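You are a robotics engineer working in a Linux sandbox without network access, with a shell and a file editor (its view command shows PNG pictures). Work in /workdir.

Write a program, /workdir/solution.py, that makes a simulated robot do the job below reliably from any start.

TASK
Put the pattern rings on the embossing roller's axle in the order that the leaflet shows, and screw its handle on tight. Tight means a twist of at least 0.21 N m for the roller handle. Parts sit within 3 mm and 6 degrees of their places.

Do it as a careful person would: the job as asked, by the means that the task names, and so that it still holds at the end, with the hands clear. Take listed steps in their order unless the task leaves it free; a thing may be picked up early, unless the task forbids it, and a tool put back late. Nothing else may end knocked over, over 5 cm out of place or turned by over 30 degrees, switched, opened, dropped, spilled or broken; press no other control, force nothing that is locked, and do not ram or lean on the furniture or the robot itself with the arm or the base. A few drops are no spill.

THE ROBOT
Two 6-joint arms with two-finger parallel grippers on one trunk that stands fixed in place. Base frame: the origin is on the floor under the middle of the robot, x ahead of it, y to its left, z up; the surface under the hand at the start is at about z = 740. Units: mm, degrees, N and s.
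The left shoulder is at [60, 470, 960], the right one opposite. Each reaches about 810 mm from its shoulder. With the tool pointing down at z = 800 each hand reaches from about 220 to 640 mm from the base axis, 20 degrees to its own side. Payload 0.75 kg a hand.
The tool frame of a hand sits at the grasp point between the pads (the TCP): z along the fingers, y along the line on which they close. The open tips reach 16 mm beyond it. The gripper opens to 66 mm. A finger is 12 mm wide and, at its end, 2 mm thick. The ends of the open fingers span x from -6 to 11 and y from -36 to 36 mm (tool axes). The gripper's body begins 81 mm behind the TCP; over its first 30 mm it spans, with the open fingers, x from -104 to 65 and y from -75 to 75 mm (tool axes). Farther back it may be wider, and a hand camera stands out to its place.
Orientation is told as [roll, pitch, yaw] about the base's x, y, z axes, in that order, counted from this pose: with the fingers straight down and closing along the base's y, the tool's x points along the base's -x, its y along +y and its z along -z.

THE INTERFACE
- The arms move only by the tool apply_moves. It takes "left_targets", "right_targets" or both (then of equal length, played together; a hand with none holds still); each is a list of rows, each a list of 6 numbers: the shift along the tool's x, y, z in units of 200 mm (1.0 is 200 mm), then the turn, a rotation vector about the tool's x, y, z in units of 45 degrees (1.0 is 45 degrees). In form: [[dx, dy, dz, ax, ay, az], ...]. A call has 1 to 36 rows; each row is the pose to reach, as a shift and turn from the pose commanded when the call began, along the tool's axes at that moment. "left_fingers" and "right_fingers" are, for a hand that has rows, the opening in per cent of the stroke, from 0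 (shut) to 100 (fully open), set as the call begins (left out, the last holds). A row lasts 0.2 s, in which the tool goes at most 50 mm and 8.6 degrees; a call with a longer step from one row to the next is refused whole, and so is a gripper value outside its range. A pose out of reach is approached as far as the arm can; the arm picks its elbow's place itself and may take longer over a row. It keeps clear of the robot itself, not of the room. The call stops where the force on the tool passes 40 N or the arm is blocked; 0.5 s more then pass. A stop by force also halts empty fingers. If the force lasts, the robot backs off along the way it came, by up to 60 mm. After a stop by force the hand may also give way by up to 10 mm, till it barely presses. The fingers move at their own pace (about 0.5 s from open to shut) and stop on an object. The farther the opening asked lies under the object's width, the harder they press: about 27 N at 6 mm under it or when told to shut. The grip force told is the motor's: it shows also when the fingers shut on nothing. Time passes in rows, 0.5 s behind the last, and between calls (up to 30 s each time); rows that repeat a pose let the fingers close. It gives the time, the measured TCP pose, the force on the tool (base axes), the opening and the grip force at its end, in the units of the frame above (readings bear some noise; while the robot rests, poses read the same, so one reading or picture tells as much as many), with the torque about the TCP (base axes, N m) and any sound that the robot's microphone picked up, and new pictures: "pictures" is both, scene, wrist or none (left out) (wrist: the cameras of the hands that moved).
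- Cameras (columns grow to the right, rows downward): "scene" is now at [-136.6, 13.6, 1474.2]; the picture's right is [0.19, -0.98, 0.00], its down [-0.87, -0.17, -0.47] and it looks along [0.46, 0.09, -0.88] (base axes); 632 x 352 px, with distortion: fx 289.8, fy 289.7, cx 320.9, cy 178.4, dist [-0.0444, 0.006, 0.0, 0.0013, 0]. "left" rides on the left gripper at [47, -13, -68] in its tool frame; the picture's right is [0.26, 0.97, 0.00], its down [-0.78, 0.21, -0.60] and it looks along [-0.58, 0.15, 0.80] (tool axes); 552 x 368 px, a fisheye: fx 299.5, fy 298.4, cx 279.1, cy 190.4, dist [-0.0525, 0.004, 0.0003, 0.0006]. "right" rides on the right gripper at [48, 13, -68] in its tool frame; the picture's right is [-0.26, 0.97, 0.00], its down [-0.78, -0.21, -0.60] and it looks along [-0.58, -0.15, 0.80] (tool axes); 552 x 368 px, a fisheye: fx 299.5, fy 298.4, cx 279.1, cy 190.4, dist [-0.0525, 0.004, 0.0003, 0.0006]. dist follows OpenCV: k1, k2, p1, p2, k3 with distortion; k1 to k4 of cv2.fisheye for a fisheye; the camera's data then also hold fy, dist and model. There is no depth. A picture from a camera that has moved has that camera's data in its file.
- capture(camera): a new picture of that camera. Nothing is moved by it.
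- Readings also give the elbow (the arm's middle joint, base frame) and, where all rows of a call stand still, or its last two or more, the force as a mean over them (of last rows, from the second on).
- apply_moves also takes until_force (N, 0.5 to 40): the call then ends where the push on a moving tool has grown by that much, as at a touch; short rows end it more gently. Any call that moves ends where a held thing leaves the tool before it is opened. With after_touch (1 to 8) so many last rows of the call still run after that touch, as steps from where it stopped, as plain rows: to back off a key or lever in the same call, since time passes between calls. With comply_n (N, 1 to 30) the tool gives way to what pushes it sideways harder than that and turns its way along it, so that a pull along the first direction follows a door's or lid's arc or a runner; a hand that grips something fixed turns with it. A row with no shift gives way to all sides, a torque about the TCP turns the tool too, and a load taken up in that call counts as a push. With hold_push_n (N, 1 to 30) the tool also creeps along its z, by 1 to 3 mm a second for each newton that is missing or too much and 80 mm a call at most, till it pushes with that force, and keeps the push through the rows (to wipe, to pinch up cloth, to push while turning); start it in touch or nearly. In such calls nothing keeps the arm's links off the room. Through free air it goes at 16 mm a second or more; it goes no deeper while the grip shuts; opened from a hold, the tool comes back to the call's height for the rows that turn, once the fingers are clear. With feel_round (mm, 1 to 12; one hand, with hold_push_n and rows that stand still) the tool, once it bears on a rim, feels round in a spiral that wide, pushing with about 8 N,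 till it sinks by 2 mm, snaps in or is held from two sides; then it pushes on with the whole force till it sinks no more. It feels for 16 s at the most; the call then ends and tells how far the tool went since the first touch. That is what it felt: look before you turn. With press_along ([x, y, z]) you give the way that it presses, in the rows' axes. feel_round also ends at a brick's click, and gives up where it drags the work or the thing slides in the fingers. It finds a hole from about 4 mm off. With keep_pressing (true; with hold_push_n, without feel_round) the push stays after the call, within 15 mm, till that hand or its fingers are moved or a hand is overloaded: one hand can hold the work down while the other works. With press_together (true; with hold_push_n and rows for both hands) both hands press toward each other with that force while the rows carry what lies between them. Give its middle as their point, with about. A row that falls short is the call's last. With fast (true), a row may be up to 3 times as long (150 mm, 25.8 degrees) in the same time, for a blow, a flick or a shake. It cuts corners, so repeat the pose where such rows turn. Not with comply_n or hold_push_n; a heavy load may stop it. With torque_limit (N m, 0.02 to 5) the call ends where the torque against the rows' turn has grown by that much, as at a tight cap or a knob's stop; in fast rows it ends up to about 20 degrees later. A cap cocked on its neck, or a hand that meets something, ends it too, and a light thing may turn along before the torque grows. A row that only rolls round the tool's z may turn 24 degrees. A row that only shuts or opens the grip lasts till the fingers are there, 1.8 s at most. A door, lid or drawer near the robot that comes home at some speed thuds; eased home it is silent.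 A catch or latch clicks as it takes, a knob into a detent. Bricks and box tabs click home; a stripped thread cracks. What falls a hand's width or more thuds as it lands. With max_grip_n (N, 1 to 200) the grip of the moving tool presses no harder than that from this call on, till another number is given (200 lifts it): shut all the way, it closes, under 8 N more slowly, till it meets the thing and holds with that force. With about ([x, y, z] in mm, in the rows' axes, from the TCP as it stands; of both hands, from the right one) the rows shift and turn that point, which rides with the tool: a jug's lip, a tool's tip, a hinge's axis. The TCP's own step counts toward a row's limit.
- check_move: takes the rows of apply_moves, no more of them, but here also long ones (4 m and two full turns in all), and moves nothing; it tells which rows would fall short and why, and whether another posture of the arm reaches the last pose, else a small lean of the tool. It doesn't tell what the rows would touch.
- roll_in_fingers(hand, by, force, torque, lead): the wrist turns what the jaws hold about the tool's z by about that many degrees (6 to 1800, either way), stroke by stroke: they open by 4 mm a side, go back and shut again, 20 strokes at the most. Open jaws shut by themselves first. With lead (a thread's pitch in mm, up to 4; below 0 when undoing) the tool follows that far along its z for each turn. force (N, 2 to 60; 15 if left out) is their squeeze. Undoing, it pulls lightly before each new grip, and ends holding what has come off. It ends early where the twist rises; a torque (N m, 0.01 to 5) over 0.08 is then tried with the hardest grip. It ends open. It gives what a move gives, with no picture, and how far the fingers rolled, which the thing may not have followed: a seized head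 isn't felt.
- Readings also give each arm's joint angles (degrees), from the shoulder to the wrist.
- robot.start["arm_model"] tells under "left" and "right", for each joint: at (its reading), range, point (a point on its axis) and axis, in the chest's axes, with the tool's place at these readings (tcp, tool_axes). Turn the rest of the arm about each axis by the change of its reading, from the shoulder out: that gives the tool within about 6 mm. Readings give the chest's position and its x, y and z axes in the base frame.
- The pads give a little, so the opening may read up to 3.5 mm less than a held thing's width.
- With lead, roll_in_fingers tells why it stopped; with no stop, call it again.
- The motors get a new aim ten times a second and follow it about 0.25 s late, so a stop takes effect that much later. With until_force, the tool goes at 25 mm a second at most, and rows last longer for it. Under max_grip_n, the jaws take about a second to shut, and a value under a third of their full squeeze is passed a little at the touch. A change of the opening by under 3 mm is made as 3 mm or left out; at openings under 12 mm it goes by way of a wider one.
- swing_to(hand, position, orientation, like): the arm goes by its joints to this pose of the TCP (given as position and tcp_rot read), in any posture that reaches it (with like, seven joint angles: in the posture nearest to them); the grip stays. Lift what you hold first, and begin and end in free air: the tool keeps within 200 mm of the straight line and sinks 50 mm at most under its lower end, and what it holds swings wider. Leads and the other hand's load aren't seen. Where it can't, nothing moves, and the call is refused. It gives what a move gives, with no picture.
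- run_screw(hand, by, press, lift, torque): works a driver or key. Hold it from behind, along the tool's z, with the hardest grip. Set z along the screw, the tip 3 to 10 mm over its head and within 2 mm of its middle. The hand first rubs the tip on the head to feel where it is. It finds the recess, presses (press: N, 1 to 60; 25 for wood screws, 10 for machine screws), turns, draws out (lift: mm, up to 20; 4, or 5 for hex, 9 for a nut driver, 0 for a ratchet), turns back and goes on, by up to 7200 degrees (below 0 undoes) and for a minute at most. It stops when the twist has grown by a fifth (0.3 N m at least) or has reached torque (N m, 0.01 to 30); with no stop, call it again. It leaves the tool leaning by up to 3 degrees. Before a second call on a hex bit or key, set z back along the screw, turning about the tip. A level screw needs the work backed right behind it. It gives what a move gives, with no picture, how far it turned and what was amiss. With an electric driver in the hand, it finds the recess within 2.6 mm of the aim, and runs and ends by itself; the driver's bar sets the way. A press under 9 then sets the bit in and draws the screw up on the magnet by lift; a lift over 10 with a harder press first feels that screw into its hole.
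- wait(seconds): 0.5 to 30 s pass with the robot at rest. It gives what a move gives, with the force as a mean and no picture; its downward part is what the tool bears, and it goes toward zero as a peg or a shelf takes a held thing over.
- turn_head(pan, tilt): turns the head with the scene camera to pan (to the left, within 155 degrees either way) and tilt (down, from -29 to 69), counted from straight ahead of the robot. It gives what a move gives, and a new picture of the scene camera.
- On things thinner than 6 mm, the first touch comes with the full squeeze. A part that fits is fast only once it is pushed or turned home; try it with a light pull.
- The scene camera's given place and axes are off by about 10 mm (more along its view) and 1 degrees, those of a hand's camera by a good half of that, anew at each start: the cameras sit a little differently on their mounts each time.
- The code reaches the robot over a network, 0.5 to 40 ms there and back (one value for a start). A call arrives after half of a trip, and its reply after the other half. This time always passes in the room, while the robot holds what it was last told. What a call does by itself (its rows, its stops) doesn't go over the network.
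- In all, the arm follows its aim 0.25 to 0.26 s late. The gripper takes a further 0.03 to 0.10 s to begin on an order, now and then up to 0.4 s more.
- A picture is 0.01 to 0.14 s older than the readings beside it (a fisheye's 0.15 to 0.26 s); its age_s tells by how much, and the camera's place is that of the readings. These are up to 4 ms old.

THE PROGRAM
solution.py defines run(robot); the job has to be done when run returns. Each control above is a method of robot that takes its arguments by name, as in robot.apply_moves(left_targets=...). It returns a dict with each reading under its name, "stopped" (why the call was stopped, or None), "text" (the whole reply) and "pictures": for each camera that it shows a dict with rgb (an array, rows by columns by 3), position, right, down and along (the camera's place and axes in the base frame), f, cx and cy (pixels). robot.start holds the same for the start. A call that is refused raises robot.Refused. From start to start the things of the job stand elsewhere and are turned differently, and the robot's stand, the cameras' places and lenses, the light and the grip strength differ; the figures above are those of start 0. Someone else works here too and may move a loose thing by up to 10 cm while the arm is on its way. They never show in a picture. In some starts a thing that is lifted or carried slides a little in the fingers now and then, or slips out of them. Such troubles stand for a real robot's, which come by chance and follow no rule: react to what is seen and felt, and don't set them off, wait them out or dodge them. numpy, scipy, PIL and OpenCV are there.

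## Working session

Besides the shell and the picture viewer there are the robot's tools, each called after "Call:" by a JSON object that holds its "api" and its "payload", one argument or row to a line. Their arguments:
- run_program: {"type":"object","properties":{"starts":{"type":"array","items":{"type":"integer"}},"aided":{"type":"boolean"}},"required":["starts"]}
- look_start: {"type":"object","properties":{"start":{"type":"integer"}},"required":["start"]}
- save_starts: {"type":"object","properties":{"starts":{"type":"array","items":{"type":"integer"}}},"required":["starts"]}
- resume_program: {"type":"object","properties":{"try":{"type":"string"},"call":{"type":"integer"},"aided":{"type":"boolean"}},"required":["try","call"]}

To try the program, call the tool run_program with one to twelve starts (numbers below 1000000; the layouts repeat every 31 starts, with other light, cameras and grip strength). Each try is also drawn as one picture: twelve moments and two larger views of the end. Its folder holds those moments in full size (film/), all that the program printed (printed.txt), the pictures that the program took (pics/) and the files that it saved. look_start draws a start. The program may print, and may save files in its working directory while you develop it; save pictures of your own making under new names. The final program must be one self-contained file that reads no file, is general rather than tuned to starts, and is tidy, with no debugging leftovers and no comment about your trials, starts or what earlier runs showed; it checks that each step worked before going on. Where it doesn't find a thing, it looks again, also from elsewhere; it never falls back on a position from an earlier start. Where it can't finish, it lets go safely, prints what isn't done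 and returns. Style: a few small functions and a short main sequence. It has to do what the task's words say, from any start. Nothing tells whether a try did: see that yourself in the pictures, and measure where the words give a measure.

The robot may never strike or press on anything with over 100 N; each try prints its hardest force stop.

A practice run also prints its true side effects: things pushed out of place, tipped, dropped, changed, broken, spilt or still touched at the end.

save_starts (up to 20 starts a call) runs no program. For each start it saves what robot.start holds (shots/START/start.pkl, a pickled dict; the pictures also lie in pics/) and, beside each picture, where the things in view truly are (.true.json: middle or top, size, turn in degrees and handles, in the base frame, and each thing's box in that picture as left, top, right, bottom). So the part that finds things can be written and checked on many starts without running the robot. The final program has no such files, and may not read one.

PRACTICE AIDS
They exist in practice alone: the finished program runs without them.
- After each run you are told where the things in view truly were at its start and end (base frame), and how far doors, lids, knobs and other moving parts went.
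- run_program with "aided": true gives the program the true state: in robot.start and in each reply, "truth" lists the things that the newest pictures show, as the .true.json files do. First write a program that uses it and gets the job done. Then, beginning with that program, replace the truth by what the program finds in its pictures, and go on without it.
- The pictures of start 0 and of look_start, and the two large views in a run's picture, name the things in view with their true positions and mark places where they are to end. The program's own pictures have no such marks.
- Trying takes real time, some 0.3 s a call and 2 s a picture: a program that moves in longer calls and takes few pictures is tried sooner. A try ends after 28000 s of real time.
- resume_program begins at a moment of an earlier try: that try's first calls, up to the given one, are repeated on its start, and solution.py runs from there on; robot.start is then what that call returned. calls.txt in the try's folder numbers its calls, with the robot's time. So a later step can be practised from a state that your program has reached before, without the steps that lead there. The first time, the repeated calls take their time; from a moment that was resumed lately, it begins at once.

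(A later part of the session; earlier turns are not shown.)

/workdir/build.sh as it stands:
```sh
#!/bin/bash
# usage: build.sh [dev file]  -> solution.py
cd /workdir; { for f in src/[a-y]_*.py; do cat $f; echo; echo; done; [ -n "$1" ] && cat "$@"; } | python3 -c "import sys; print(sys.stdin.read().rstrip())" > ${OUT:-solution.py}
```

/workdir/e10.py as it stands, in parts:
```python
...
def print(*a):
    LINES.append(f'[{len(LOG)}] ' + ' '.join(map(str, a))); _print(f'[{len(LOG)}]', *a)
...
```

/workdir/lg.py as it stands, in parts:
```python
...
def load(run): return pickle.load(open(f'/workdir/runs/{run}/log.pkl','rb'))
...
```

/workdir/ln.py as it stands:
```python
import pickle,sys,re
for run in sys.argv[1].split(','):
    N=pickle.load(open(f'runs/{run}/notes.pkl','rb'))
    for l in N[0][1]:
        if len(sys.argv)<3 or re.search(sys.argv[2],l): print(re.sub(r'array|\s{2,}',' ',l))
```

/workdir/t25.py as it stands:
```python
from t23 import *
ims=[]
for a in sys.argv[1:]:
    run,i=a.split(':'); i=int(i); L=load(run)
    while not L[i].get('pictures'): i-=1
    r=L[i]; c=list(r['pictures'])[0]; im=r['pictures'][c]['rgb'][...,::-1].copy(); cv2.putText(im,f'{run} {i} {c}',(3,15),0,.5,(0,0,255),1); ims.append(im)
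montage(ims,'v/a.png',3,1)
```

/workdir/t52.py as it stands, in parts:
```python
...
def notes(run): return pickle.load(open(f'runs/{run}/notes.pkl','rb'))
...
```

Call:
{"api": "run_program", "payload": {
  "starts": [191,192,193,194,195,196,197,198,199,200,201,202]
}}

```text
start 191: the program ran to its end; ended at 850 s after 448 calls; force stops 0; side effects: none; picture: runs/039_start191/film.png
truly, at the start (base frame, mm): guide ring middle [257.0, 31.0, 744.0], turned -13.0 degrees; spacer ring middle [352.0, -57.0, 745.0], turned 150.0 degrees; fluted ring middle [522.0, -59.0, 744.0], turned -45.0 degrees; ribbed ring middle [423.0, -52.0, 747.0], turned -174.0 degrees; beaded ring middle [500.0, 252.0, 745.0], turned 32.0 degrees; quilted ring middle [497.0, 129.0, 751.0], turned 171.0 degrees; beaded ring middle [310.0, -237.0, 745.0], turned 147.0 degrees; ribbed ring middle [407.0, 236.0, 747.0], turned 39.0 degrees; fluted ring middle [425.0, -180.0, 744.0], turned -75.0 degrees; spacer ring middle [593.0, 314.0, 745.0], turned 177.0 degrees; guide ring middle [276.0, 203.0, 744.0], turned -118.0 degrees; roller handle middle [450.0, -270.0, 754.0], turned -60.0 degrees; roller axle middle [440.0, 60.0, 845.0], turned -90.0 degrees; pink macaron box inner wall middle [362.0, -338.0, 741.0], turned to 0.0 degrees (shut 90.0, open 0.0); pink macaron box wall top middle [362.0, -365.0, 741.0], turned to -0.0 degrees (shut 90.0, open 0.0); pink macaron box right front ear middle [266.0, -391.0, 741.0], turned to -0.0 degrees (shut 90.0, open 0.0)
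truly, at the end (base frame, mm): guide ring middle [440.0, 60.0, 806.0], turned -57.0 degrees; fluted ring middle [440.0, 60.0, 825.0], turned -32.0 degrees; ribbed ring middle [440.0, 60.0, 837.0], turned -169.0 degrees; beaded ring middle [440.0, 61.0, 850.0], turned 16.0 degrees; quilted ring middle [440.0, 60.0, 866.0], turned 166.0 degrees; beaded ring middle [440.0, 60.0, 882.0], turned 179.0 degrees; ribbed ring middle [440.0, 60.0, 894.0], turned 29.0 degrees; fluted ring middle [440.0, 60.0, 906.0], turned -48.0 degrees; spacer ring middle [440.0, 60.0, 916.0], turned 146.0 degrees; guide ring middle [440.0, 60.0, 925.0], turned -90.0 degrees; roller handle middle [440.0, 60.0, 957.0], turned -137.0 degrees; heart topper middle [344.0, 535.0, 796.0], turned -90.0 degrees; sugar rose middle [292.0, 510.0, 781.0], turned -90.0 degrees; short pillar middle [396.0, 510.0, 796.0], turned -90.0 degrees; sugar rose middle [292.0, 560.0, 781.0], turned -90.0 degrees; long pillar middle [448.0, 510.0, 802.0], turned -90.0 degrees
truly, parts that move: pink macaron box inner wall turns from 90 (shut) to 0 (open) degrees: 0 at the start, 0 to 0 on the way, 0 at the end; pink macaron box wall top turns from 90 (shut) to 0 (open) degrees: -0 at the start, -0 to -0 on the way, -0 at the end; pink macaron box right front ear turns from 90 (shut) to 0 (open) degrees: -0 at the start, -0 to -0 on the way, -0 at the end; pink macaron box front wall turns from 90 (shut) to 0 (open) degrees: -0 at the start, -0 to -0 on the way, -0 at the end; pink macaron box left front ear turns from 90 (shut) to 0 (open) degrees: -0 at the start, -0 to -0 on the way, -0 at the end
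[438] The rings are on the axle and the handle is tight.

start 192: the program ran to its end; ended at 765 s after 437 calls; force stops 0; side effects: none; picture: runs/039_start192/film.png
truly, at the start (base frame, mm): guide ring middle [540.0, -6.0, 744.0], turned 102.0 degrees; spacer ring middle [362.0, -27.0, 745.0], turned 48.0 degrees; fluted ring middle [369.0, 211.0, 744.0], turned -149.0 degrees; ribbed ring middle [484.0, -192.0, 747.0], turned -92.0 degrees; beaded ring middle [502.0, 180.0, 745.0], turned -138.0 degrees; quilted ring middle [460.0, 79.0, 751.0], turned 123.0 degrees; beaded ring middle [285.0, -216.0, 745.0], turned -99.0 degrees; ribbed ring middle [341.0, -109.0, 747.0], turned -130.0 degrees; fluted ring middle [518.0, -355.0, 744.0], turned 150.0 degrees; spacer ring middle [281.0, 161.0, 745.0], turned -58.0 degrees; guide ring middle [494.0, -109.0, 744.0], turned 35.0 degrees; roller handle middle [386.0, -226.0, 754.0], turned 17.0 degrees; roller axle middle [440.0, -40.0, 845.0], turned -90.0 degrees; sugar rose middle [292.0, 410.0, 781.0], turned -90.0 degrees; pink macaron box inner wall middle [362.0, -438.0, 741.0], turned to 0.0 degrees (shut 90.0, open 0.0); short pillar middle [396.0, 410.0, 796.0], turned -90.0 degrees
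truly, at the end (base frame, mm): guide ring middle [440.0, -40.0, 806.0], turned 92.0 degrees; spacer ring middle [440.0, -40.0, 816.0], turned 62.0 degrees; fluted ring middle [440.0, -40.0, 825.0], turned -143.0 degrees; ribbed ring middle [440.0, -40.0, 894.0], turned -58.0 degrees; beaded ring middle [440.0, -39.0, 850.0], turned -139.0 degrees; quilted ring middle [440.0, -40.0, 866.0], turned 113.0 degrees; beaded ring middle [440.0, -40.0, 882.0], turned -130.0 degrees; ribbed ring middle [440.0, -40.0, 837.0], turned -121.0 degrees; fluted ring middle [440.0, -40.0, 906.0], turned -156.0 degrees; guide ring middle [440.0, -40.0, 925.0], turned 13.0 degrees; roller handle middle [440.0, -40.0, 957.0], turned -157.0 degrees; heart topper middle [344.0, 435.0, 796.0], turned -90.0 degrees; sugar rose middle [292.0, 410.0, 781.0], turned -90.0 degrees; sugar rose middle [292.0, 460.0, 781.0], turned -90.0 degrees; short pillar middle [396.0, 410.0, 796.0], turned -90.0 degrees; short pillar middle [396.0, 460.0, 796.0], turned -90.0 degrees
truly, parts that move: pink macaron box inner wall turns from 90 (shut) to 0 (open) degrees: 0 at the start, 0 to 0 on the way, 0 at the end; pink macaron box wall top turns from 90 (shut) to 0 (open) degrees: -0 at the start, -0 to -0 on the way, -0 at the end; pink macaron box right front ear turns from 90 (shut) to 0 (open) degrees: -0 at the start, -0 to -0 on the way, -0 at the end; pink macaron box front wall turns from 90 (shut) to 0 (open) degrees: -0 at the start, -0 to -0 on the way, -0 at the end; pink macaron box left front ear turns from 90 (shut) to 0 (open) degrees: -0 at the start, -0 to -0 on the way, -0 at the end
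[427] The rings are on the axle and the handle is tight.

start 193: the program ran to its end; ended at 822 s after 430 calls; force stops 0; side effects: none; picture: runs/039_start193/film.png
truly, at the start (base frame, mm): guide ring middle [490.0, 139.0, 744.0], turned -173.0 degrees; spacer ring middle [630.0, -314.0, 745.0], turned 89.0 degrees; fluted ring middle [337.0, -138.0, 744.0], turned 48.0 degrees; ribbed ring middle [461.0, -226.0, 747.0], turned 27.0 degrees; beaded ring middle [596.0, 202.0, 745.0], turned -153.0 degrees; quilted ring middle [320.0, 52.0, 751.0], turned 18.0 degrees; beaded ring middle [423.0, -92.0, 745.0], turned -118.0 degrees; ribbed ring middle [333.0, 158.0, 747.0], turned 38.0 degrees; fluted ring middle [404.0, 31.0, 744.0], turned -20.0 degrees; spacer ring middle [360.0, 245.0, 745.0], turned -41.0 degrees; guide ring middle [362.0, -274.0, 744.0], turned 53.0 degrees; roller handle middle [531.0, 67.0, 754.0], turned 165.0 degrees; roller axle middle [490.0, -40.0, 845.0], turned -90.0 degrees; sugar rose middle [342.0, 410.0, 781.0], turned -90.0 degrees; heart topper middle [394.0, 435.0, 796.0], turned -90.0 degrees; short pillar middle [446.0, 410.0, 796.0], turned -90.0 degrees
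truly, at the end (base frame, mm): guide ring middle [490.0, -40.0, 806.0], turned -174.0 degrees; spacer ring middle [490.0, -40.0, 816.0], turned 119.0 degrees; fluted ring middle [490.0, -40.0, 906.0], turned 60.0 degrees; ribbed ring middle [490.0, -40.0, 894.0], turned 57.0 degrees; beaded ring middle [490.0, -40.0, 882.0], turned -170.0 degrees; quilted ring middle [490.0, -40.0, 866.0], turned 6.0 degrees; beaded ring middle [490.0, -40.0, 850.0], turned -98.0 degrees; ribbed ring middle [490.0, -40.0, 837.0], turned 14.0 degrees; fluted ring middle [490.0, -39.0, 825.0], turned -34.0 degrees; spacer ring middle [490.0, -40.0, 916.0], turned -37.0 degrees; guide ring middle [490.0, -40.0, 925.0], turned 83.0 degrees; roller handle middle [490.0, -40.0, 957.0], turned -171.0 degrees; heart topper middle [394.0, 435.0, 796.0], turned -90.0 degrees; sugar rose middle [342.0, 410.0, 781.0], turned -90.0 degrees; sugar rose middle [342.0, 460.0, 781.0], turned -90.0 degrees; sugar rose middle [342.0, 510.0, 781.0], turned -90.0 degrees
truly, parts that move: pink macaron box right front ear turns from 90 (shut) to 0 (open) degrees: -0 at the start, -0 to -0 on the way, -0 at the end; pink macaron box inner wall turns from 90 (shut) to 0 (open) degrees: 0 at the start, 0 to 0 on the way, 0 at the end; pink macaron box wall top turns from 90 (shut) to 0 (open) degrees: -0 at the start, -0 to -0 on the way, -0 at the end; pink macaron box front wall turns from 90 (shut) to 0 (open) degrees: -0 at the start, -0 to -0 on the way, -0 at the end; pink macaron box left front ear turns from 90 (shut) to 0 (open) degrees: -0 at the start, -0 to -0 on the way, -0 at the end
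[420] The rings are on the axle and the handle is tight.

start 194: the program ran to its end; ended at 863 s after 464 calls; force stops 0; side effects: none; picture: runs/039_start194/film.png
truly, at the start (base frame, mm): guide ring middle [359.0, 191.0, 744.0], turned 147.0 degrees; spacer ring middle [390.0, -171.0, 745.0], turned -94.0 degrees; fluted ring middle [382.0, 75.0, 744.0], turned 36.0 degrees; ribbed ring middle [611.0, -145.0, 747.0], turned -34.0 degrees; beaded ring middle [473.0, -1.0, 745.0], turned -67.0 degrees; quilted ring middle [513.0, 240.0, 751.0], turned -129.0 degrees; beaded ring middle [375.0, -295.0, 745.0], turned 36.0 degrees; ribbed ring middle [635.0, 51.0, 747.0], turned -31.0 degrees; fluted ring middle [583.0, -330.0, 744.0], turned 152.0 degrees; spacer ring middle [468.0, 123.0, 745.0], turned -116.0 degrees; guide ring middle [614.0, 154.0, 744.0], turned 39.0 degrees; roller handle middle [471.0, -84.0, 754.0], turned 180.0 degrees; roller axle middle [540.0, 10.0, 845.0], turned -90.0 degrees; pink macaron box inner wall middle [462.0, -388.0, 741.0], turned to 0.0 degrees (shut 90.0, open 0.0); pink macaron box wall top middle [462.0, -415.0, 741.0], turned to -0.0 degrees (shut 90.0, open 0.0); pink macaron box right front ear middle [366.0, -441.0, 741.0], turned to -0.0 degrees (shut 90.0, open 0.0)
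truly, at the end (base frame, mm): guide ring middle [540.0, 10.0, 925.0], turned 162.0 degrees; spacer ring middle [540.0, 10.0, 916.0], turned -76.0 degrees; fluted ring middle [540.0, 10.0, 825.0], turned 19.0 degrees; ribbed ring middle [540.0, 9.0, 837.0], turned -20.0 degrees; beaded ring middle [540.0, 10.0, 850.0], turned -62.0 degrees; quilted ring middle [540.0, 10.0, 866.0], turned -127.0 degrees; beaded ring middle [540.0, 10.0, 882.0], turned 70.0 degrees; ribbed ring middle [540.0, 10.0, 894.0], turned -39.0 degrees; fluted ring middle [540.0, 10.0, 906.0], turned -161.0 degrees; guide ring middle [540.0, 10.0, 806.0], turned 18.0 degrees; roller handle middle [540.0, 10.0, 957.0], turned -159.0 degrees; sugar rose middle [392.0, 460.0, 781.0], turned -90.0 degrees; heart topper middle [444.0, 485.0, 796.0], turned -90.0 degrees; sugar rose middle [392.0, 510.0, 781.0], turned -90.0 degrees; sugar rose middle [392.0, 560.0, 781.0], turned -90.0 degrees; pink macaron box right front ear middle [366.0, -441.0, 741.0], turned to -0.0 degrees (shut 90.0, open 0.0)
truly, parts that move: pink macaron box inner wall turns from 90 (shut) to 0 (open) degrees: 0 at the start, 0 to 0 on the way, 0 at the end; pink macaron box wall top turns from 90 (shut) to 0 (open) degrees: -0 at the start, -0 to -0 on the way, -0 at the end; pink macaron box right front ear turns from 90 (shut) to 0 (open) degrees: -0 at the start, -0 to -0 on the way, -0 at the end; pink macaron box right side turns from 90 (shut) to 0 (open) degrees: -0 at the start, -0 to -0 on the way, -0 at the end; pink macaron box front wall turns from 90 (shut) to 0 (open) degrees: -0 at the start, -0 to -0 on the way, -0 at the end; pink macaron box left front ear turns from 90 (shut) to 0 (open) degrees: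 -0 at the start, -0 to -0 on the way, -0 at the end
[454] The rings are on the axle and the handle is tight.

start 195: the program ran to its end; ended at 801 s after 427 calls; force stops 0; side effects: none; picture: runs/039_start195/film.png
truly, at the start (base frame, mm): guide ring middle [417.0, -73.0, 744.0], turned -90.0 degrees; spacer ring middle [431.0, -227.0, 745.0], turned -21.0 degrees; fluted ring middle [323.0, -67.0, 744.0], turned 44.0 degrees; ribbed ring middle [312.0, -172.0, 747.0], turned -20.0 degrees; beaded ring middle [328.0, 187.0, 745.0], turned -121.0 degrees; quilted ring middle [570.0, 14.0, 751.0], turned -128.0 degrees; beaded ring middle [532.0, -150.0, 745.0], turned 88.0 degrees; ribbed ring middle [458.0, 210.0, 747.0], turned -158.0 degrees; fluted ring middle [506.0, -286.0, 744.0], turned -88.0 degrees; spacer ring middle [465.0, 105.0, 745.0], turned 6.0 degrees; guide ring middle [352.0, 25.0, 744.0], turned 114.0 degrees; roller handle middle [457.0, 42.0, 754.0], turned 37.0 degrees; roller axle middle [490.0, -40.0, 845.0], turned -90.0 degrees; sugar rose middle [342.0, 410.0, 781.0], turned -90.0 degrees; pink macaron box inner wall middle [412.0, -438.0, 741.0], turned to 0.0 degrees (shut 90.0, open 0.0)
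truly, at the end (base frame, mm): guide ring middle [490.0, -40.0, 806.0], turned -104.0 degrees; fluted ring middle [490.0, -39.0, 825.0], turned 55.0 degrees; ribbed ring middle [491.0, -39.0, 837.0], turned -3.0 degrees; beaded ring middle [491.0, -39.0, 882.0], turned -105.0 degrees; quilted ring middle [491.0, -39.0, 866.0], turned -116.0 degrees; beaded ring middle [490.0, -40.0, 850.0], turned 95.0 degrees; ribbed ring middle [491.0, -39.0, 894.0], turned -156.0 degrees; fluted ring middle [491.0, -39.0, 906.0], turned -48.0 degrees; spacer ring middle [491.0, -40.0, 816.0], turned 18.0 degrees; guide ring middle [490.0, -40.0, 925.0], turned 144.0 degrees; roller handle middle [490.0, -40.0, 957.0], turned -151.0 degrees; heart topper middle [394.0, 435.0, 796.0], turned -90.0 degrees; sugar rose middle [342.0, 410.0, 781.0], turned -90.0 degrees; sugar rose middle [342.0, 460.0, 781.0], turned -90.0 degrees; sugar rose middle [342.0, 510.0, 781.0], turned -90.0 degrees; short pillar middle [446.0, 410.0, 796.0], turned -90.0 degrees
truly, parts that move: pink macaron box inner wall turns from 90 (shut) to 0 (open) degrees: 0 at the start, 0 to 0 on the way, 0 at the end; pink macaron box right front ear turns from 90 (shut) to 0 (open) degrees: -0 at the start, -0 to -0 on the way, -0 at the end; pink macaron box wall top turns from 90 (shut) to 0 (open) degrees: -0 at the start, -0 to -0 on the way, -0 at the end; pink macaron box front wall turns from 90 (shut) to 0 (open) degrees: -0 at the start, -0 to -0 on the way, -0 at the end; pink macaron box left front ear turns from 90 (shut) to 0 (open) degrees: -0 at the start, -0 to -0 on the way, -0 at the end
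[417] The rings are on the axle and the handle is tight.

start 196: the program ran to its end; ended at 778 s after 433 calls; force stops 0; side effects: none; picture: runs/039_start196/film.png
truly, at the start (base frame, mm): guide ring middle [421.0, 233.0, 744.0], turned -90.0 degrees; spacer ring middle [354.0, 26.0, 745.0], turned -136.0 degrees; fluted ring middle [506.0, 57.0, 744.0], turned 151.0 degrees; ribbed ring middle [323.0, -52.0, 747.0], turned 68.0 degrees; beaded ring middle [530.0, 184.0, 745.0], turned -12.0 degrees; quilted ring middle [529.0, -29.0, 751.0], turned 74.0 degrees; beaded ring middle [534.0, -203.0, 745.0], turned 126.0 degrees; ribbed ring middle [311.0, 242.0, 747.0], turned 106.0 degrees; fluted ring middle [368.0, 105.0, 744.0], turned -137.0 degrees; spacer ring middle [281.0, 110.0, 745.0], turned 16.0 degrees; guide ring middle [476.0, -319.0, 744.0], turned -40.0 degrees; roller handle middle [321.0, -219.0, 754.0], turned 93.0 degrees; roller axle middle [440.0, 10.0, 845.0], turned -90.0 degrees; pink macaron box inner wall middle [362.0, -388.0, 741.0], turned to 0.0 degrees (shut 90.0, open 0.0); pink macaron box wall top middle [362.0, -415.0, 741.0], turned to -0.0 degrees (shut 90.0, open 0.0); leaflet middle [691.0, 10.0, 873.0], turned -90.0 degrees
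truly, at the end (base frame, mm): guide ring middle [440.0, 10.0, 806.0], turned -95.0 degrees; spacer ring middle [440.0, 10.0, 816.0], turned -95.0 degrees; fluted ring middle [440.0, 10.0, 906.0], turned -176.0 degrees; ribbed ring middle [440.0, 10.0, 837.0], turned 89.0 degrees; beaded ring middle [441.0, 10.0, 850.0], turned -33.0 degrees; quilted ring middle [441.0, 10.0, 866.0], turned 41.0 degrees; beaded ring middle [441.0, 10.0, 882.0], turned 167.0 degrees; ribbed ring middle [440.0, 10.0, 894.0], turned 76.0 degrees; fluted ring middle [440.0, 10.0, 825.0], turned -139.0 degrees; guide ring middle [440.0, 10.0, 925.0], turned 5.0 degrees; roller handle middle [440.0, 10.0, 957.0], turned -147.0 degrees; heart topper middle [344.0, 485.0, 796.0], turned -90.0 degrees; sugar rose middle [292.0, 460.0, 781.0], turned -90.0 degrees; short pillar middle [396.0, 460.0, 796.0], turned -90.0 degrees; sugar rose middle [292.0, 510.0, 781.0], turned -90.0 degrees; short pillar middle [396.0, 510.0, 796.0], turned -90.0 degrees
truly, parts that move: pink macaron box inner wall turns from 90 (shut) to 0 (open) degrees: 0 at the start, 0 to 0 on the way, 0 at the end; pink macaron box wall top turns from 90 (shut) to 0 (open) degrees: -0 at the start, -0 to -0 on the way, -0 at the end; pink macaron box right front ear turns from 90 (shut) to 0 (open) degrees: -0 at the start, -0 to -0 on the way, -0 at the end; pink macaron box front wall turns from 90 (shut) to 0 (open) degrees: -0 at the start, -0 to -0 on the way, -0 at the end; pink macaron box left front ear turns from 90 (shut) to 0 (open) degrees: -0 at the start, -0 to -0 on the way, -0 at the end
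[423] The rings are on the axle and the handle is tight.

start 197: the program ran to its end; ended at 1019 s after 506 calls; force stops 0; side effects: none; picture: runs/039_start197/film.png
truly, at the start (base frame, mm): guide ring middle [424.0, 141.0, 744.0], turned 130.0 degrees; spacer ring middle [348.0, -10.0, 745.0], turned -25.0 degrees; fluted ring middle [445.0, 13.0, 744.0], turned -13.0 degrees; ribbed ring middle [612.0, -247.0, 747.0], turned -121.0 degrees; beaded ring middle [593.0, 126.0, 745.0], turned -155.0 degrees; quilted ring middle [624.0, -83.0, 751.0], turned -93.0 degrees; beaded ring middle [333.0, 107.0, 745.0], turned 149.0 degrees; ribbed ring middle [410.0, 238.0, 747.0], turned 58.0 degrees; fluted ring middle [451.0, -226.0, 744.0], turned -177.0 degrees; spacer ring middle [492.0, -98.0, 745.0], turned 92.0 degrees; guide ring middle [630.0, 36.0, 744.0], turned -54.0 degrees; roller handle middle [520.0, 140.0, 754.0], turned 79.0 degrees; roller axle middle [540.0, 10.0, 845.0], turned -90.0 degrees; pink macaron box inner wall middle [462.0, -388.0, 741.0], turned to 0.0 degrees (shut 90.0, open 0.0); sugar rose middle [392.0, 460.0, 781.0], turned -90.0 degrees; pink macaron box right front ear middle [366.0, -441.0, 741.0], turned to -0.0 degrees (shut 90.0, open 0.0)
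truly, at the end (base frame, mm): guide ring middle [540.0, 10.0, 925.0], turned 145.0 degrees; spacer ring middle [540.0, 10.0, 916.0], turned 0.0 degrees; fluted ring middle [540.0, 10.0, 825.0], turned -22.0 degrees; ribbed ring middle [540.0, 9.0, 837.0], turned -90.0 degrees; beaded ring middle [540.0, 9.0, 850.0], turned -167.0 degrees; quilted ring middle [540.0, 9.0, 866.0], turned -94.0 degrees; beaded ring middle [540.0, 10.0, 882.0], turned 124.0 degrees; ribbed ring middle [540.0, 10.0, 894.0], turned 64.0 degrees; fluted ring middle [540.0, 10.0, 906.0], turned -155.0 degrees; guide ring middle [540.0, 9.0, 806.0], turned -65.0 degrees; roller handle middle [540.0, 10.0, 957.0], turned 115.0 degrees; sugar rose middle [392.0, 460.0, 781.0], turned -90.0 degrees; heart topper middle [444.0, 485.0, 796.0], turned -90.0 degrees; sugar rose middle [392.0, 510.0, 781.0], turned -90.0 degrees; sugar rose middle [392.0, 560.0, 781.0], turned -90.0 degrees; pink macaron box right front ear middle [366.0, -441.0, 741.0], turned to -0.0 degrees (shut 90.0, open 0.0)
truly, parts that move: pink macaron box inner wall turns from 90 (shut) to 0 (open) degrees: 0 at the start, 0 to 0 on the way, 0 at the end; pink macaron box right front ear turns from 90 (shut) to 0 (open) degrees: -0 at the start, -0 to -0 on the way, -0 at the end; pink macaron box right side turns from 90 (shut) to 0 (open) degrees: -0 at the start, -0 to -0 on the way, -0 at the end; pink macaron box wall top turns from 90 (shut) to 0 (open) degrees: -0 at the start, -0 to -0 on the way, -0 at the end; pink macaron box left front ear turns from 90 (shut) to 0 (open) degrees: -0 at the start, -0 to -0 on the way, -0 at the end; pink macaron box front wall turns from 90 (shut) to 0 (open) degrees: -0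 at the start, -0 to -0 on the way, -0 at the end
[192] Trying again: the green part is not where it was
[496] The rings are on the axle and the handle is tight.

start 198: the program ran to its end; ended at 806 s after 435 calls; force stops 0; side effects: none; picture: runs/039_start198/film.png
truly, at the start (base frame, mm): guide ring middle [466.0, 242.0, 744.0], turned -179.0 degrees; spacer ring middle [379.0, -75.0, 745.0], turned -3.0 degrees; fluted ring middle [482.0, 133.0, 744.0], turned 118.0 degrees; ribbed ring middle [531.0, -195.0, 747.0], turned -90.0 degrees; beaded ring middle [582.0, 115.0, 745.0], turned -123.0 degrees; quilted ring middle [316.0, 192.0, 751.0], turned -154.0 degrees; beaded ring middle [354.0, -271.0, 745.0], turned 24.0 degrees; ribbed ring middle [339.0, 48.0, 747.0], turned 132.0 degrees; fluted ring middle [514.0, -97.0, 744.0], turned -114.0 degrees; spacer ring middle [405.0, 173.0, 745.0], turned -99.0 degrees; guide ring middle [553.0, 16.0, 744.0], turned 172.0 degrees; roller handle middle [649.0, -219.0, 754.0], turned -170.0 degrees; roller axle middle [490.0, 10.0, 845.0], turned -90.0 degrees; sugar rose middle [342.0, 460.0, 781.0], turned -90.0 degrees; short pillar middle [446.0, 460.0, 796.0], turned -90.0 degrees; heart topper middle [394.0, 485.0, 796.0], turned -90.0 degrees
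truly, at the end (base frame, mm): guide ring middle [490.0, 10.0, 806.0], turned -179.0 degrees; fluted ring middle [490.0, 10.0, 906.0], turned 128.0 degrees; ribbed ring middle [490.0, 10.0, 894.0], turned -55.0 degrees; beaded ring middle [490.0, 10.0, 850.0], turned -120.0 degrees; quilted ring middle [490.0, 10.0, 866.0], turned -133.0 degrees; beaded ring middle [490.0, 10.0, 882.0], turned 59.0 degrees; ribbed ring middle [491.0, 10.0, 837.0], turned 127.0 degrees; fluted ring middle [490.0, 10.0, 825.0], turned -95.0 degrees; spacer ring middle [490.0, 10.0, 916.0], turned -89.0 degrees; guide ring middle [490.0, 10.0, 925.0], turned -156.0 degrees; roller handle middle [490.0, 10.0, 957.0], turned 103.0 degrees; sugar rose middle [342.0, 460.0, 781.0], turned -90.0 degrees; heart topper middle [394.0, 485.0, 796.0], turned -90.0 degrees; sugar rose middle [342.0, 510.0, 781.0], turned -90.0 degrees; short pillar middle [446.0, 460.0, 796.0], turned -90.0 degrees; sugar rose middle [342.0, 560.0, 781.0], turned -90.0 degrees
truly, parts that move: pink macaron box right front ear turns from 90 (shut) to 0 (open) degrees: -0 at the start, -0 to -0 on the way, -0 at the end; pink macaron box inner wall turns from 90 (shut) to 0 (open) degrees: 0 at the start, 0 to 0 on the way, 0 at the end; pink macaron box wall top turns from 90 (shut) to 0 (open) degrees: -0 at the start, -0 to -0 on the way, -0 at the end; pink macaron box front wall turns from 90 (shut) to 0 (open) degrees: -0 at the start, -0 to -0 on the way, -0 at the end; pink macaron box left front ear turns from 90 (shut) to 0 (open) degrees: -0 at the start, -0 to -0 on the way, -0 at the end
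[425] The rings are on the axle and the handle is tight.

start 199: the program ran to its end; ended at 828 s after 439 calls; force stops 0; side effects: none; picture: runs/039_start199/film.png
truly, at the start (base frame, mm): guide ring middle [359.0, 26.0, 744.0], turned 40.0 degrees; spacer ring middle [587.0, 172.0, 745.0], turned -173.0 degrees; fluted ring middle [520.0, -90.0, 744.0], turned 59.0 degrees; ribbed ring middle [430.0, -136.0, 747.0], turned 73.0 degrees; beaded ring middle [612.0, 104.0, 745.0], turned -89.0 degrees; quilted ring middle [444.0, 48.0, 751.0], turned -3.0 degrees; beaded ring middle [537.0, -176.0, 745.0], turned 8.0 degrees; ribbed ring middle [443.0, 263.0, 747.0], turned 72.0 degrees; fluted ring middle [386.0, 125.0, 744.0], turned 63.0 degrees; spacer ring middle [351.0, 229.0, 745.0], turned 35.0 degrees; guide ring middle [610.0, 4.0, 744.0], turned 166.0 degrees; roller handle middle [477.0, 188.0, 754.0], turned 169.0 degrees; roller axle middle [540.0, 60.0, 845.0], turned -90.0 degrees; pink macaron box inner wall middle [462.0, -338.0, 741.0], turned to 0.0 degrees (shut 90.0, open 0.0); pink macaron box right front ear middle [367.0, -391.0, 741.0], turned to -0.0 degrees (shut 90.0, open 0.0); pink macaron box wall top middle [462.0, -365.0, 741.0], turned to -0.0 degrees (shut 90.0, open 0.0)
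truly, at the end (base frame, mm): guide ring middle [540.0, 60.0, 806.0], turned 74.0 degrees; fluted ring middle [540.0, 60.0, 906.0], turned 91.0 degrees; ribbed ring middle [540.0, 60.0, 837.0], turned 91.0 degrees; beaded ring middle [540.0, 59.0, 882.0], turned -63.0 degrees; quilted ring middle [541.0, 60.0, 866.0], turned 4.0 degrees; beaded ring middle [540.0, 59.0, 850.0], turned 43.0 degrees; ribbed ring middle [540.0, 60.0, 894.0], turned 77.0 degrees; spacer ring middle [540.0, 60.0, 916.0], turned 52.0 degrees; guide ring middle [540.0, 60.0, 925.0], turned 178.0 degrees; roller handle middle [540.0, 60.0, 957.0], turned 115.0 degrees; sugar rose middle [392.0, 510.0, 781.0], turned -90.0 degrees; heart topper middle [444.0, 535.0, 796.0], turned -90.0 degrees; pink macaron box right front ear middle [367.0, -391.0, 741.0], turned to -0.0 degrees (shut 90.0, open 0.0); sugar rose middle [392.0, 560.0, 781.0], turned -90.0 degrees; pink macaron box right side middle [367.0, -493.0, 741.0], turned to -0.0 degrees (shut 90.0, open 0.0); short pillar middle [496.0, 510.0, 796.0], turned -90.0 degrees
truly, parts that move: pink macaron box inner wall turns from 90 (shut) to 0 (open) degrees: 0 at the start, 0 to 0 on the way, 0 at the end; pink macaron box right front ear turns from 90 (shut) to 0 (open) degrees: -0 at the start, -0 to -0 on the way, -0 at the end; pink macaron box wall top turns from 90 (shut) to 0 (open) degrees: -0 at the start, -0 to -0 on the way, -0 at the end; pink macaron box right side turns from 90 (shut) to 0 (open) degrees: -0 at the start, -0 to -0 on the way, -0 at the end; pink macaron box front wall turns from 90 (shut) to 0 (open) degrees: -0 at the start, -0 to -0 on the way, -0 at the end; pink macaron box left front ear turns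 from 90 (shut) to 0 (open) degrees: -0 at the start, -0 to -0 on the way, -0 at the end
[429] The rings are on the axle and the handle is tight.

start 200: the program ran to its end; ended at 843 s after 465 calls; force stops 0; side effects: none; picture: runs/039_start200/film.png
truly, at the start (base frame, mm): guide ring middle [614.0, 312.0, 744.0], turned -30.0 degrees; spacer ring middle [352.0, -139.0, 745.0], turned -179.0 degrees; fluted ring middle [463.0, 205.0, 744.0], turned 154.0 degrees; ribbed ring middle [465.0, 118.0, 747.0], turned -70.0 degrees; beaded ring middle [361.0, 346.0, 745.0], turned 106.0 degrees; quilted ring middle [635.0, 43.0, 751.0], turned -169.0 degrees; beaded ring middle [547.0, -213.0, 745.0], turned -37.0 degrees; ribbed ring middle [347.0, 47.0, 747.0], turned 120.0 degrees; fluted ring middle [382.0, -47.0, 744.0], turned -134.0 degrees; spacer ring middle [605.0, 388.0, 745.0], turned 111.0 degrees; guide ring middle [485.0, -108.0, 744.0], turned 2.0 degrees; roller handle middle [655.0, -156.0, 754.0], turned 65.0 degrees; roller axle middle [540.0, 110.0, 845.0], turned -90.0 degrees
truly, at the end (base frame, mm): guide ring middle [540.0, 111.0, 806.0], turned -61.0 degrees; spacer ring middle [540.0, 110.0, 816.0], turned -152.0 degrees; fluted ring middle [540.0, 110.0, 906.0], turned 170.0 degrees; ribbed ring middle [540.0, 110.0, 837.0], turned -86.0 degrees; beaded ring middle [539.0, 110.0, 850.0], turned 123.0 degrees; quilted ring middle [539.0, 110.0, 866.0], turned -146.0 degrees; beaded ring middle [539.0, 110.0, 882.0], turned 39.0 degrees; ribbed ring middle [539.0, 110.0, 894.0], turned 159.0 degrees; fluted ring middle [539.0, 110.0, 825.0], turned -113.0 degrees; spacer ring middle [540.0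, 110.0, 916.0], turned 81.0 degrees; guide ring middle [540.0, 110.0, 925.0], turned 0.0 degrees; roller handle middle [540.0, 110.0, 957.0], turned 128.0 degrees; sugar rose middle [392.0, 560.0, 781.0], turned -90.0 degrees; pink macaron box right side middle [366.0, -443.0, 741.0], turned to -0.0 degrees (shut 90.0, open 0.0); pink macaron box right front ear middle [367.0, -341.0, 741.0], turned to -0.0 degrees (shut 90.0, open 0.0); heart topper middle [444.0, 585.0, 796.0], turned -90.0 degrees
truly, parts that move: pink macaron box right side turns from 90 (shut) to 0 (open) degrees: -0 at the start, -0 to -0 on the way, -0 at the end; pink macaron box right front ear turns from 90 (shut) to 0 (open) degrees: -0 at the start, -0 to -0 on the way, -0 at the end; pink macaron box right back ear turns from 90 (shut) to 0 (open) degrees: 0 at the start, 0 to 0 on the way, 0 at the end; pink macaron box inner wall turns from 90 (shut) to 0 (open) degrees: 0 at the start, 0 to 0 on the way, 0 at the end; pink macaron box wall top turns from 90 (shut) to 0 (open) degrees: -0 at the start, -0 to -0 on the way, -0 at the end; pink macaron box front wall turns from 90 (shut) to 0 (open) degrees: -0 at the start, -0 to -0 on the way, -0 at the end; pink macaron box left front ear turns from 90 (shut) to 0 (open) degrees: -0 at the start, -0 to -0 on the way, -0 at the end
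[455] The rings are on the axle and the handle is tight.

start 201: the program ran to its end; ended at 798 s after 413 calls; force stops 0; side effects: none; picture: runs/039_start201/film.png
truly, at the start (base frame, mm): guide ring middle [493.0, 219.0, 744.0], turned -96.0 degrees; spacer ring middle [263.0, 167.0, 745.0], turned -91.0 degrees; fluted ring middle [398.0, 166.0, 744.0], turned -43.0 degrees; ribbed ring middle [533.0, -238.0, 747.0], turned -17.0 degrees; beaded ring middle [404.0, 271.0, 745.0], turned -120.0 degrees; quilted ring middle [501.0, -76.0, 751.0], turned 42.0 degrees; beaded ring middle [378.0, -153.0, 745.0], turned 21.0 degrees; ribbed ring middle [267.0, 59.0, 747.0], turned 106.0 degrees; fluted ring middle [514.0, 25.0, 744.0], turned 20.0 degrees; spacer ring middle [374.0, -31.0, 745.0], turned -32.0 degrees; guide ring middle [292.0, -113.0, 744.0], turned 152.0 degrees; roller handle middle [457.0, -219.0, 754.0], turned -39.0 degrees; roller axle middle [440.0, 60.0, 845.0], turned -90.0 degrees; pink macaron box inner wall middle [362.0, -338.0, 741.0], turned to 0.0 degrees (shut 90.0, open 0.0); pink macaron box wall top middle [362.0, -365.0, 741.0], turned to -0.0 degrees (shut 90.0, open 0.0); pink macaron box right front ear middle [266.0, -391.0, 741.0], turned to -0.0 degrees (shut 90.0, open 0.0)
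truly, at the end (base frame, mm): guide ring middle [440.0, 60.0, 925.0], turned -95.0 degrees; spacer ring middle [440.0, 60.0, 916.0], turned -132.0 degrees; fluted ring middle [439.0, 60.0, 825.0], turned -31.0 degrees; ribbed ring middle [440.0, 60.0, 894.0], turned 28.0 degrees; beaded ring middle [440.0, 60.0, 882.0], turned -120.0 degrees; quilted ring middle [440.0, 60.0, 866.0], turned 33.0 degrees; beaded ring middle [440.0, 60.0, 850.0], turned 33.0 degrees; ribbed ring middle [440.0, 60.0, 837.0], turned 67.0 degrees; fluted ring middle [440.0, 60.0, 906.0], turned -2.0 degrees; guide ring middle [440.0, 60.0, 806.0], turned 172.0 degrees; roller handle middle [440.0, 60.0, 957.0], turned 179.0 degrees; heart topper middle [344.0, 535.0, 796.0], turned -90.0 degrees; sugar rose middle [292.0, 510.0, 781.0], turned -90.0 degrees; short pillar middle [396.0, 510.0, 796.0], turned -90.0 degrees; sugar rose middle [292.0, 560.0, 781.0], turned -90.0 degrees; long pillar middle [448.0, 510.0, 802.0], turned -90.0 degrees
truly, parts that move: pink macaron box inner wall turns from 90 (shut) to 0 (open) degrees: 0 at the start, 0 to 0 on the way, 0 at the end; pink macaron box wall top turns from 90 (shut) to 0 (open) degrees: -0 at the start, -0 to -0 on the way, -0 at the end; pink macaron box right front ear turns from 90 (shut) to 0 (open) degrees: -0 at the start, -0 to -0 on the way, -0 at the end; pink macaron box front wall turns from 90 (shut) to 0 (open) degrees: -0 at the start, -0 to -0 on the way, -0 at the end; pink macaron box left front ear turns from 90 (shut) to 0 (open) degrees: -0 at the start, -0 to -0 on the way, -0 at the end
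[403] The rings are on the axle and the handle is tight.

start 202: the program ran to its end; ended at 821 s after 443 calls; force stops 0; side effects: none; picture: runs/039_start202/film.png
truly, at the start (base frame, mm): guide ring middle [390.0, 153.0, 744.0], turned 45.0 degrees; spacer ring middle [610.0, -303.0, 745.0], turned 101.0 degrees; fluted ring middle [536.0, -185.0, 744.0], turned 104.0 degrees; ribbed ring middle [295.0, -256.0, 747.0], turned 141.0 degrees; beaded ring middle [533.0, 159.0, 745.0], turned 179.0 degrees; quilted ring middle [499.0, 44.0, 751.0], turned -178.0 degrees; beaded ring middle [403.0, -269.0, 745.0], turned -161.0 degrees; ribbed ring middle [546.0, -105.0, 747.0], turned 160.0 degrees; fluted ring middle [413.0, -168.0, 744.0], turned -55.0 degrees; spacer ring middle [344.0, 46.0, 745.0], turned -37.0 degrees; guide ring middle [502.0, -292.0, 744.0], turned 47.0 degrees; roller handle middle [382.0, -23.0, 754.0], turned -38.0 degrees; roller axle middle [490.0, -40.0, 845.0], turned -90.0 degrees; pink macaron box inner wall middle [412.0, -438.0, 741.0], turned to 0.0 degrees (shut 90.0, open 0.0); pink macaron box wall top middle [412.0, -465.0, 741.0], turned to -0.0 degrees (shut 90.0, open 0.0); pink macaron box right front ear middle [316.0, -491.0, 741.0], turned to -0.0 degrees (shut 90.0, open 0.0)
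truly, at the end (base frame, mm): guide ring middle [490.0, -41.0, 806.0], turned 43.0 degrees; fluted ring middle [490.0, -40.0, 906.0], turned 114.0 degrees; ribbed ring middle [490.0, -40.0, 894.0], turned 161.0 degrees; beaded ring middle [490.0, -40.0, 850.0], turned 179.0 degrees; quilted ring middle [490.0, -40.0, 866.0], turned -167.0 degrees; beaded ring middle [490.0, -40.0, 882.0], turned -126.0 degrees; ribbed ring middle [490.0, -41.0, 837.0], turned 146.0 degrees; fluted ring middle [490.0, -40.0, 825.0], turned -36.0 degrees; spacer ring middle [490.0, -41.0, 816.0], turned -33.0 degrees; guide ring middle [490.0, -40.0, 925.0], turned 85.0 degrees; roller handle middle [490.0, -40.0, 957.0], turned 169.0 degrees; heart topper middle [394.0, 435.0, 796.0], turned -90.0 degrees; sugar rose middle [342.0, 410.0, 781.0], turned -90.0 degrees; sugar rose middle [342.0, 460.0, 781.0], turned -90.0 degrees; sugar rose middle [342.0, 510.0, 781.0], turned -90.0 degrees; short pillar middle [446.0, 410.0, 796.0], turned -90.0 degrees
truly, parts that move: pink macaron box inner wall turns from 90 (shut) to 0 (open) degrees: 0 at the start, 0 to 0 on the way, 0 at the end; pink macaron box wall top turns from 90 (shut) to 0 (open) degrees: -0 at the start, -0 to -0 on the way, -0 at the end; pink macaron box right front ear turns from 90 (shut) to 0 (open) degrees: -0 at the start, -0 to -0 on the way, -0 at the end; pink macaron box front wall turns from 90 (shut) to 0 (open) degrees: -0 at the start, -0 to -0 on the way, -0 at the end; pink macaron box left front ear turns from 90 (shut) to 0 (open) degrees: -0 at the start, -0 to -0 on the way, -0 at the end
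[433] The rings are on the axle and the handle is tight.
```

```bash
cd /workdir; python3 ln.py 039_start197 'green|draw|Trying' | cut -c1-170; python3 - <<'EOF'
import pickle,numpy as np
for n in [n for n in pickle.load(open('/workdir/runs/039_start197/notes.pkl','rb')) if n[0]=='state'][:8]: print(n[1],[(k,p[:2].round()) for k,p,a in n[2]['parts'] if k=='green'])
EOF
python3 t25.py 039_start197:191 039_start197:240 039_start197:250
```

```text
[33-41] draw_out ('grey',  ([646.18, 70.61, 749. ]))
[192] Trying again: the green part is not where it was
[232-232] ring_at ('green', ( ([ -0.1 , 0.05, -27.03]),  ([-11.53, 1.13]), 0.54, 'blue'))
[234-234] ring_at ('green', ( ([ 0. , 0.1 , -26.85]),  ([-3.51, 11.38]), 0.63, 'blue'))
[236-236] ring_at ('green', ( ([ -0.05, 0.07, -26.41]),  ([-9.25, 7.65]), 0.62, 'blue'))
[236-245] draw_out ('green',  ([638.05, -48.51, 762. ]))
[246-254] pick_up ('green', 'right', True, -6.1, 'lean', 45, 'shift',  ([1.5 , 0.75]), 'w', 46.9)
[257-257] ring_at ('green', ( ([ 1.52, -1.89, 0.24]),  ([ 0.06, -0.87]), 0.39, 'green'))
[257-259] dab ('green',  ([0., 0., 0.]), -9.9)
[267-267] ring_at ('green', ( ([ 0.14, -0.04, -0.17]),  ([-0.94, -0.74]), 0.61, 'green'))
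32 [('green', array([620., -89.]))]
40 [('green', array([620., -89.]))]
70 [('green', array([620., -89.]))]
102 [('green', array([620., -89.]))]
130 [('green', array([620., -89.]))]
157 [('green', array([620., -89.]))]
185 [('green', array([620., -89.]))]
266 []
```

View /workdir/v/a.png

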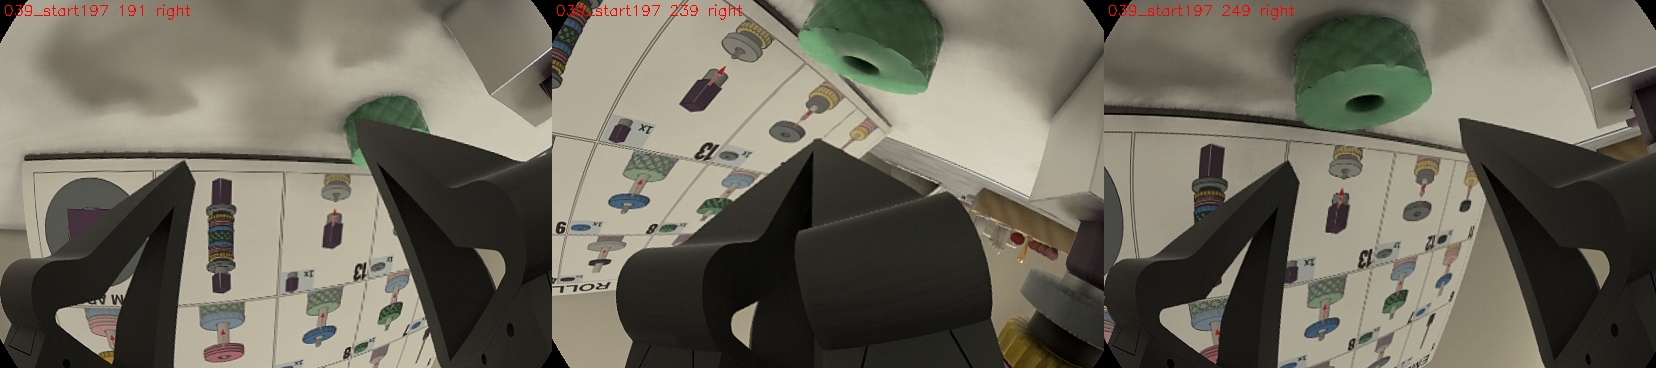

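View /workdir/runs/039_start197/film.png

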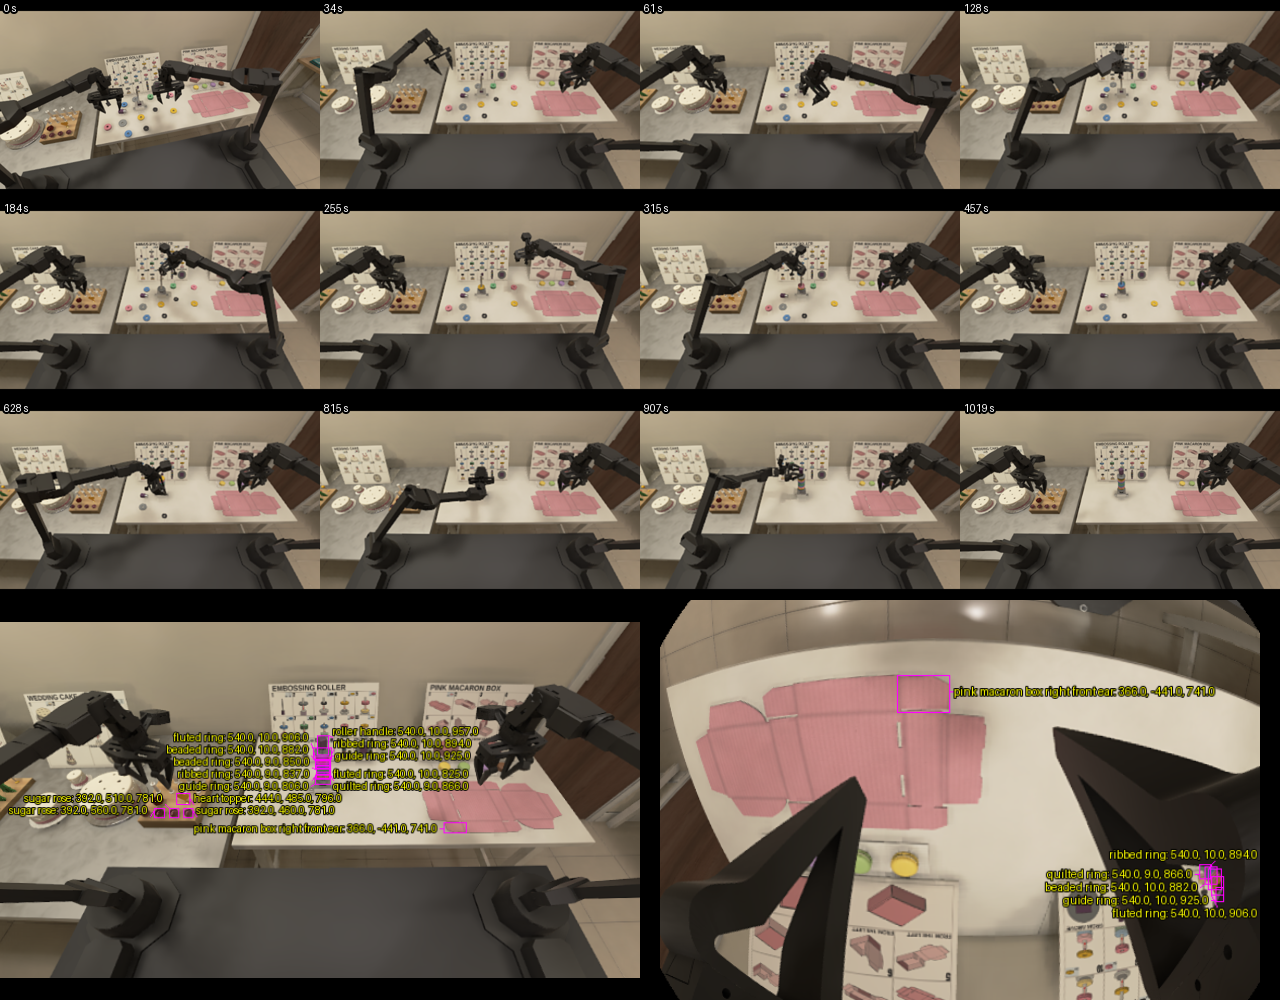

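```bash
cd /workdir; OUT=sol.py ./build.sh; for r in runs/03[4689]_*; do n=$(basename $r); [ -f $r/notes.pkl ] && python3 ln.py $n "pick_up.*None|Trying" | sed "s/^/$n /" | cut -c1-130; done
```

```text
034_start63 [149] Trying again: the blue part is not where it was
034_start67 [125] Trying again: the black ring does not lie on the stack
034_start67 [222] Trying again: the black ring does not lie on the stack
034_start67 [493] Trying again: the black part cannot be brought to the axle
034_start67 [537] Trying again: no black part shows on the table
034_start67 [579] Trying again: no black part shows on the table
034_start67 [621] Trying again: the black part cannot be brought to the axle
034_start67 [665] Trying again: no black part shows on the table
034_start67 [712] Trying again: the black part is not where it was
034_start67 [754] Trying again: the black part cannot be brought to the axle
034_start67 [798] Trying again: the black part cannot be brought to the axle
034_start74 [123-127] pick_up ('pink', 'right', True, -8.1, 'lean', 35, 'shift', None, 'w', 59.7)
034_start74 [298] Trying again: the grey part is not where it was
034_start95 [243] Trying again: the yellow part cannot be brought to the axle
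034_start95 [287] Trying again: the yellow part cannot be brought to the axle
034_start95 [329] Trying again: the yellow part cannot be brought to the axle
034_start95 [371] Trying again: the yellow part cannot be brought to the axle
034_start95 [415] Trying again: the yellow part cannot be brought to the axle
034_start95 [457] Trying again: the yellow part cannot be brought to the axle
034_start95 [499] Trying again: the yellow part cannot be brought to the axle
034_start95 [543] Trying again: the yellow part cannot be brought to the axle
036_start75 [451] Trying again: the handle part does not go over the axle's tip
036_start79 [301-306] pick_up ('handle', 'left', False, 0.5, 'lean', 45, 'shift', None, 'w', 43.7)
036_start81 [77] Trying again: the black part is not where it was
038_start117 [194] Trying again: the left hand was stopped: stopped in row 5 (left hand): the held thing left the tool; the comman
038_start92 [190] Trying again: the hand met something on its way down
038_start96 [327] Trying again: the handle does not show between the fingers
038_start97 [277] Trying again: the grey part is not where it was
039_start195 [299-303] pick_up ('handle', 'left', False, 1.2, 'lean', 30, 'shift', None, 'w', 65.4)
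039_start196 [41-44] pick_up ('grey', 'left', True, -8.0, 'lean', 35, 'shift', None, 'w', 66.1)
039_start197 [192] Trying again: the green part is not where it was
```

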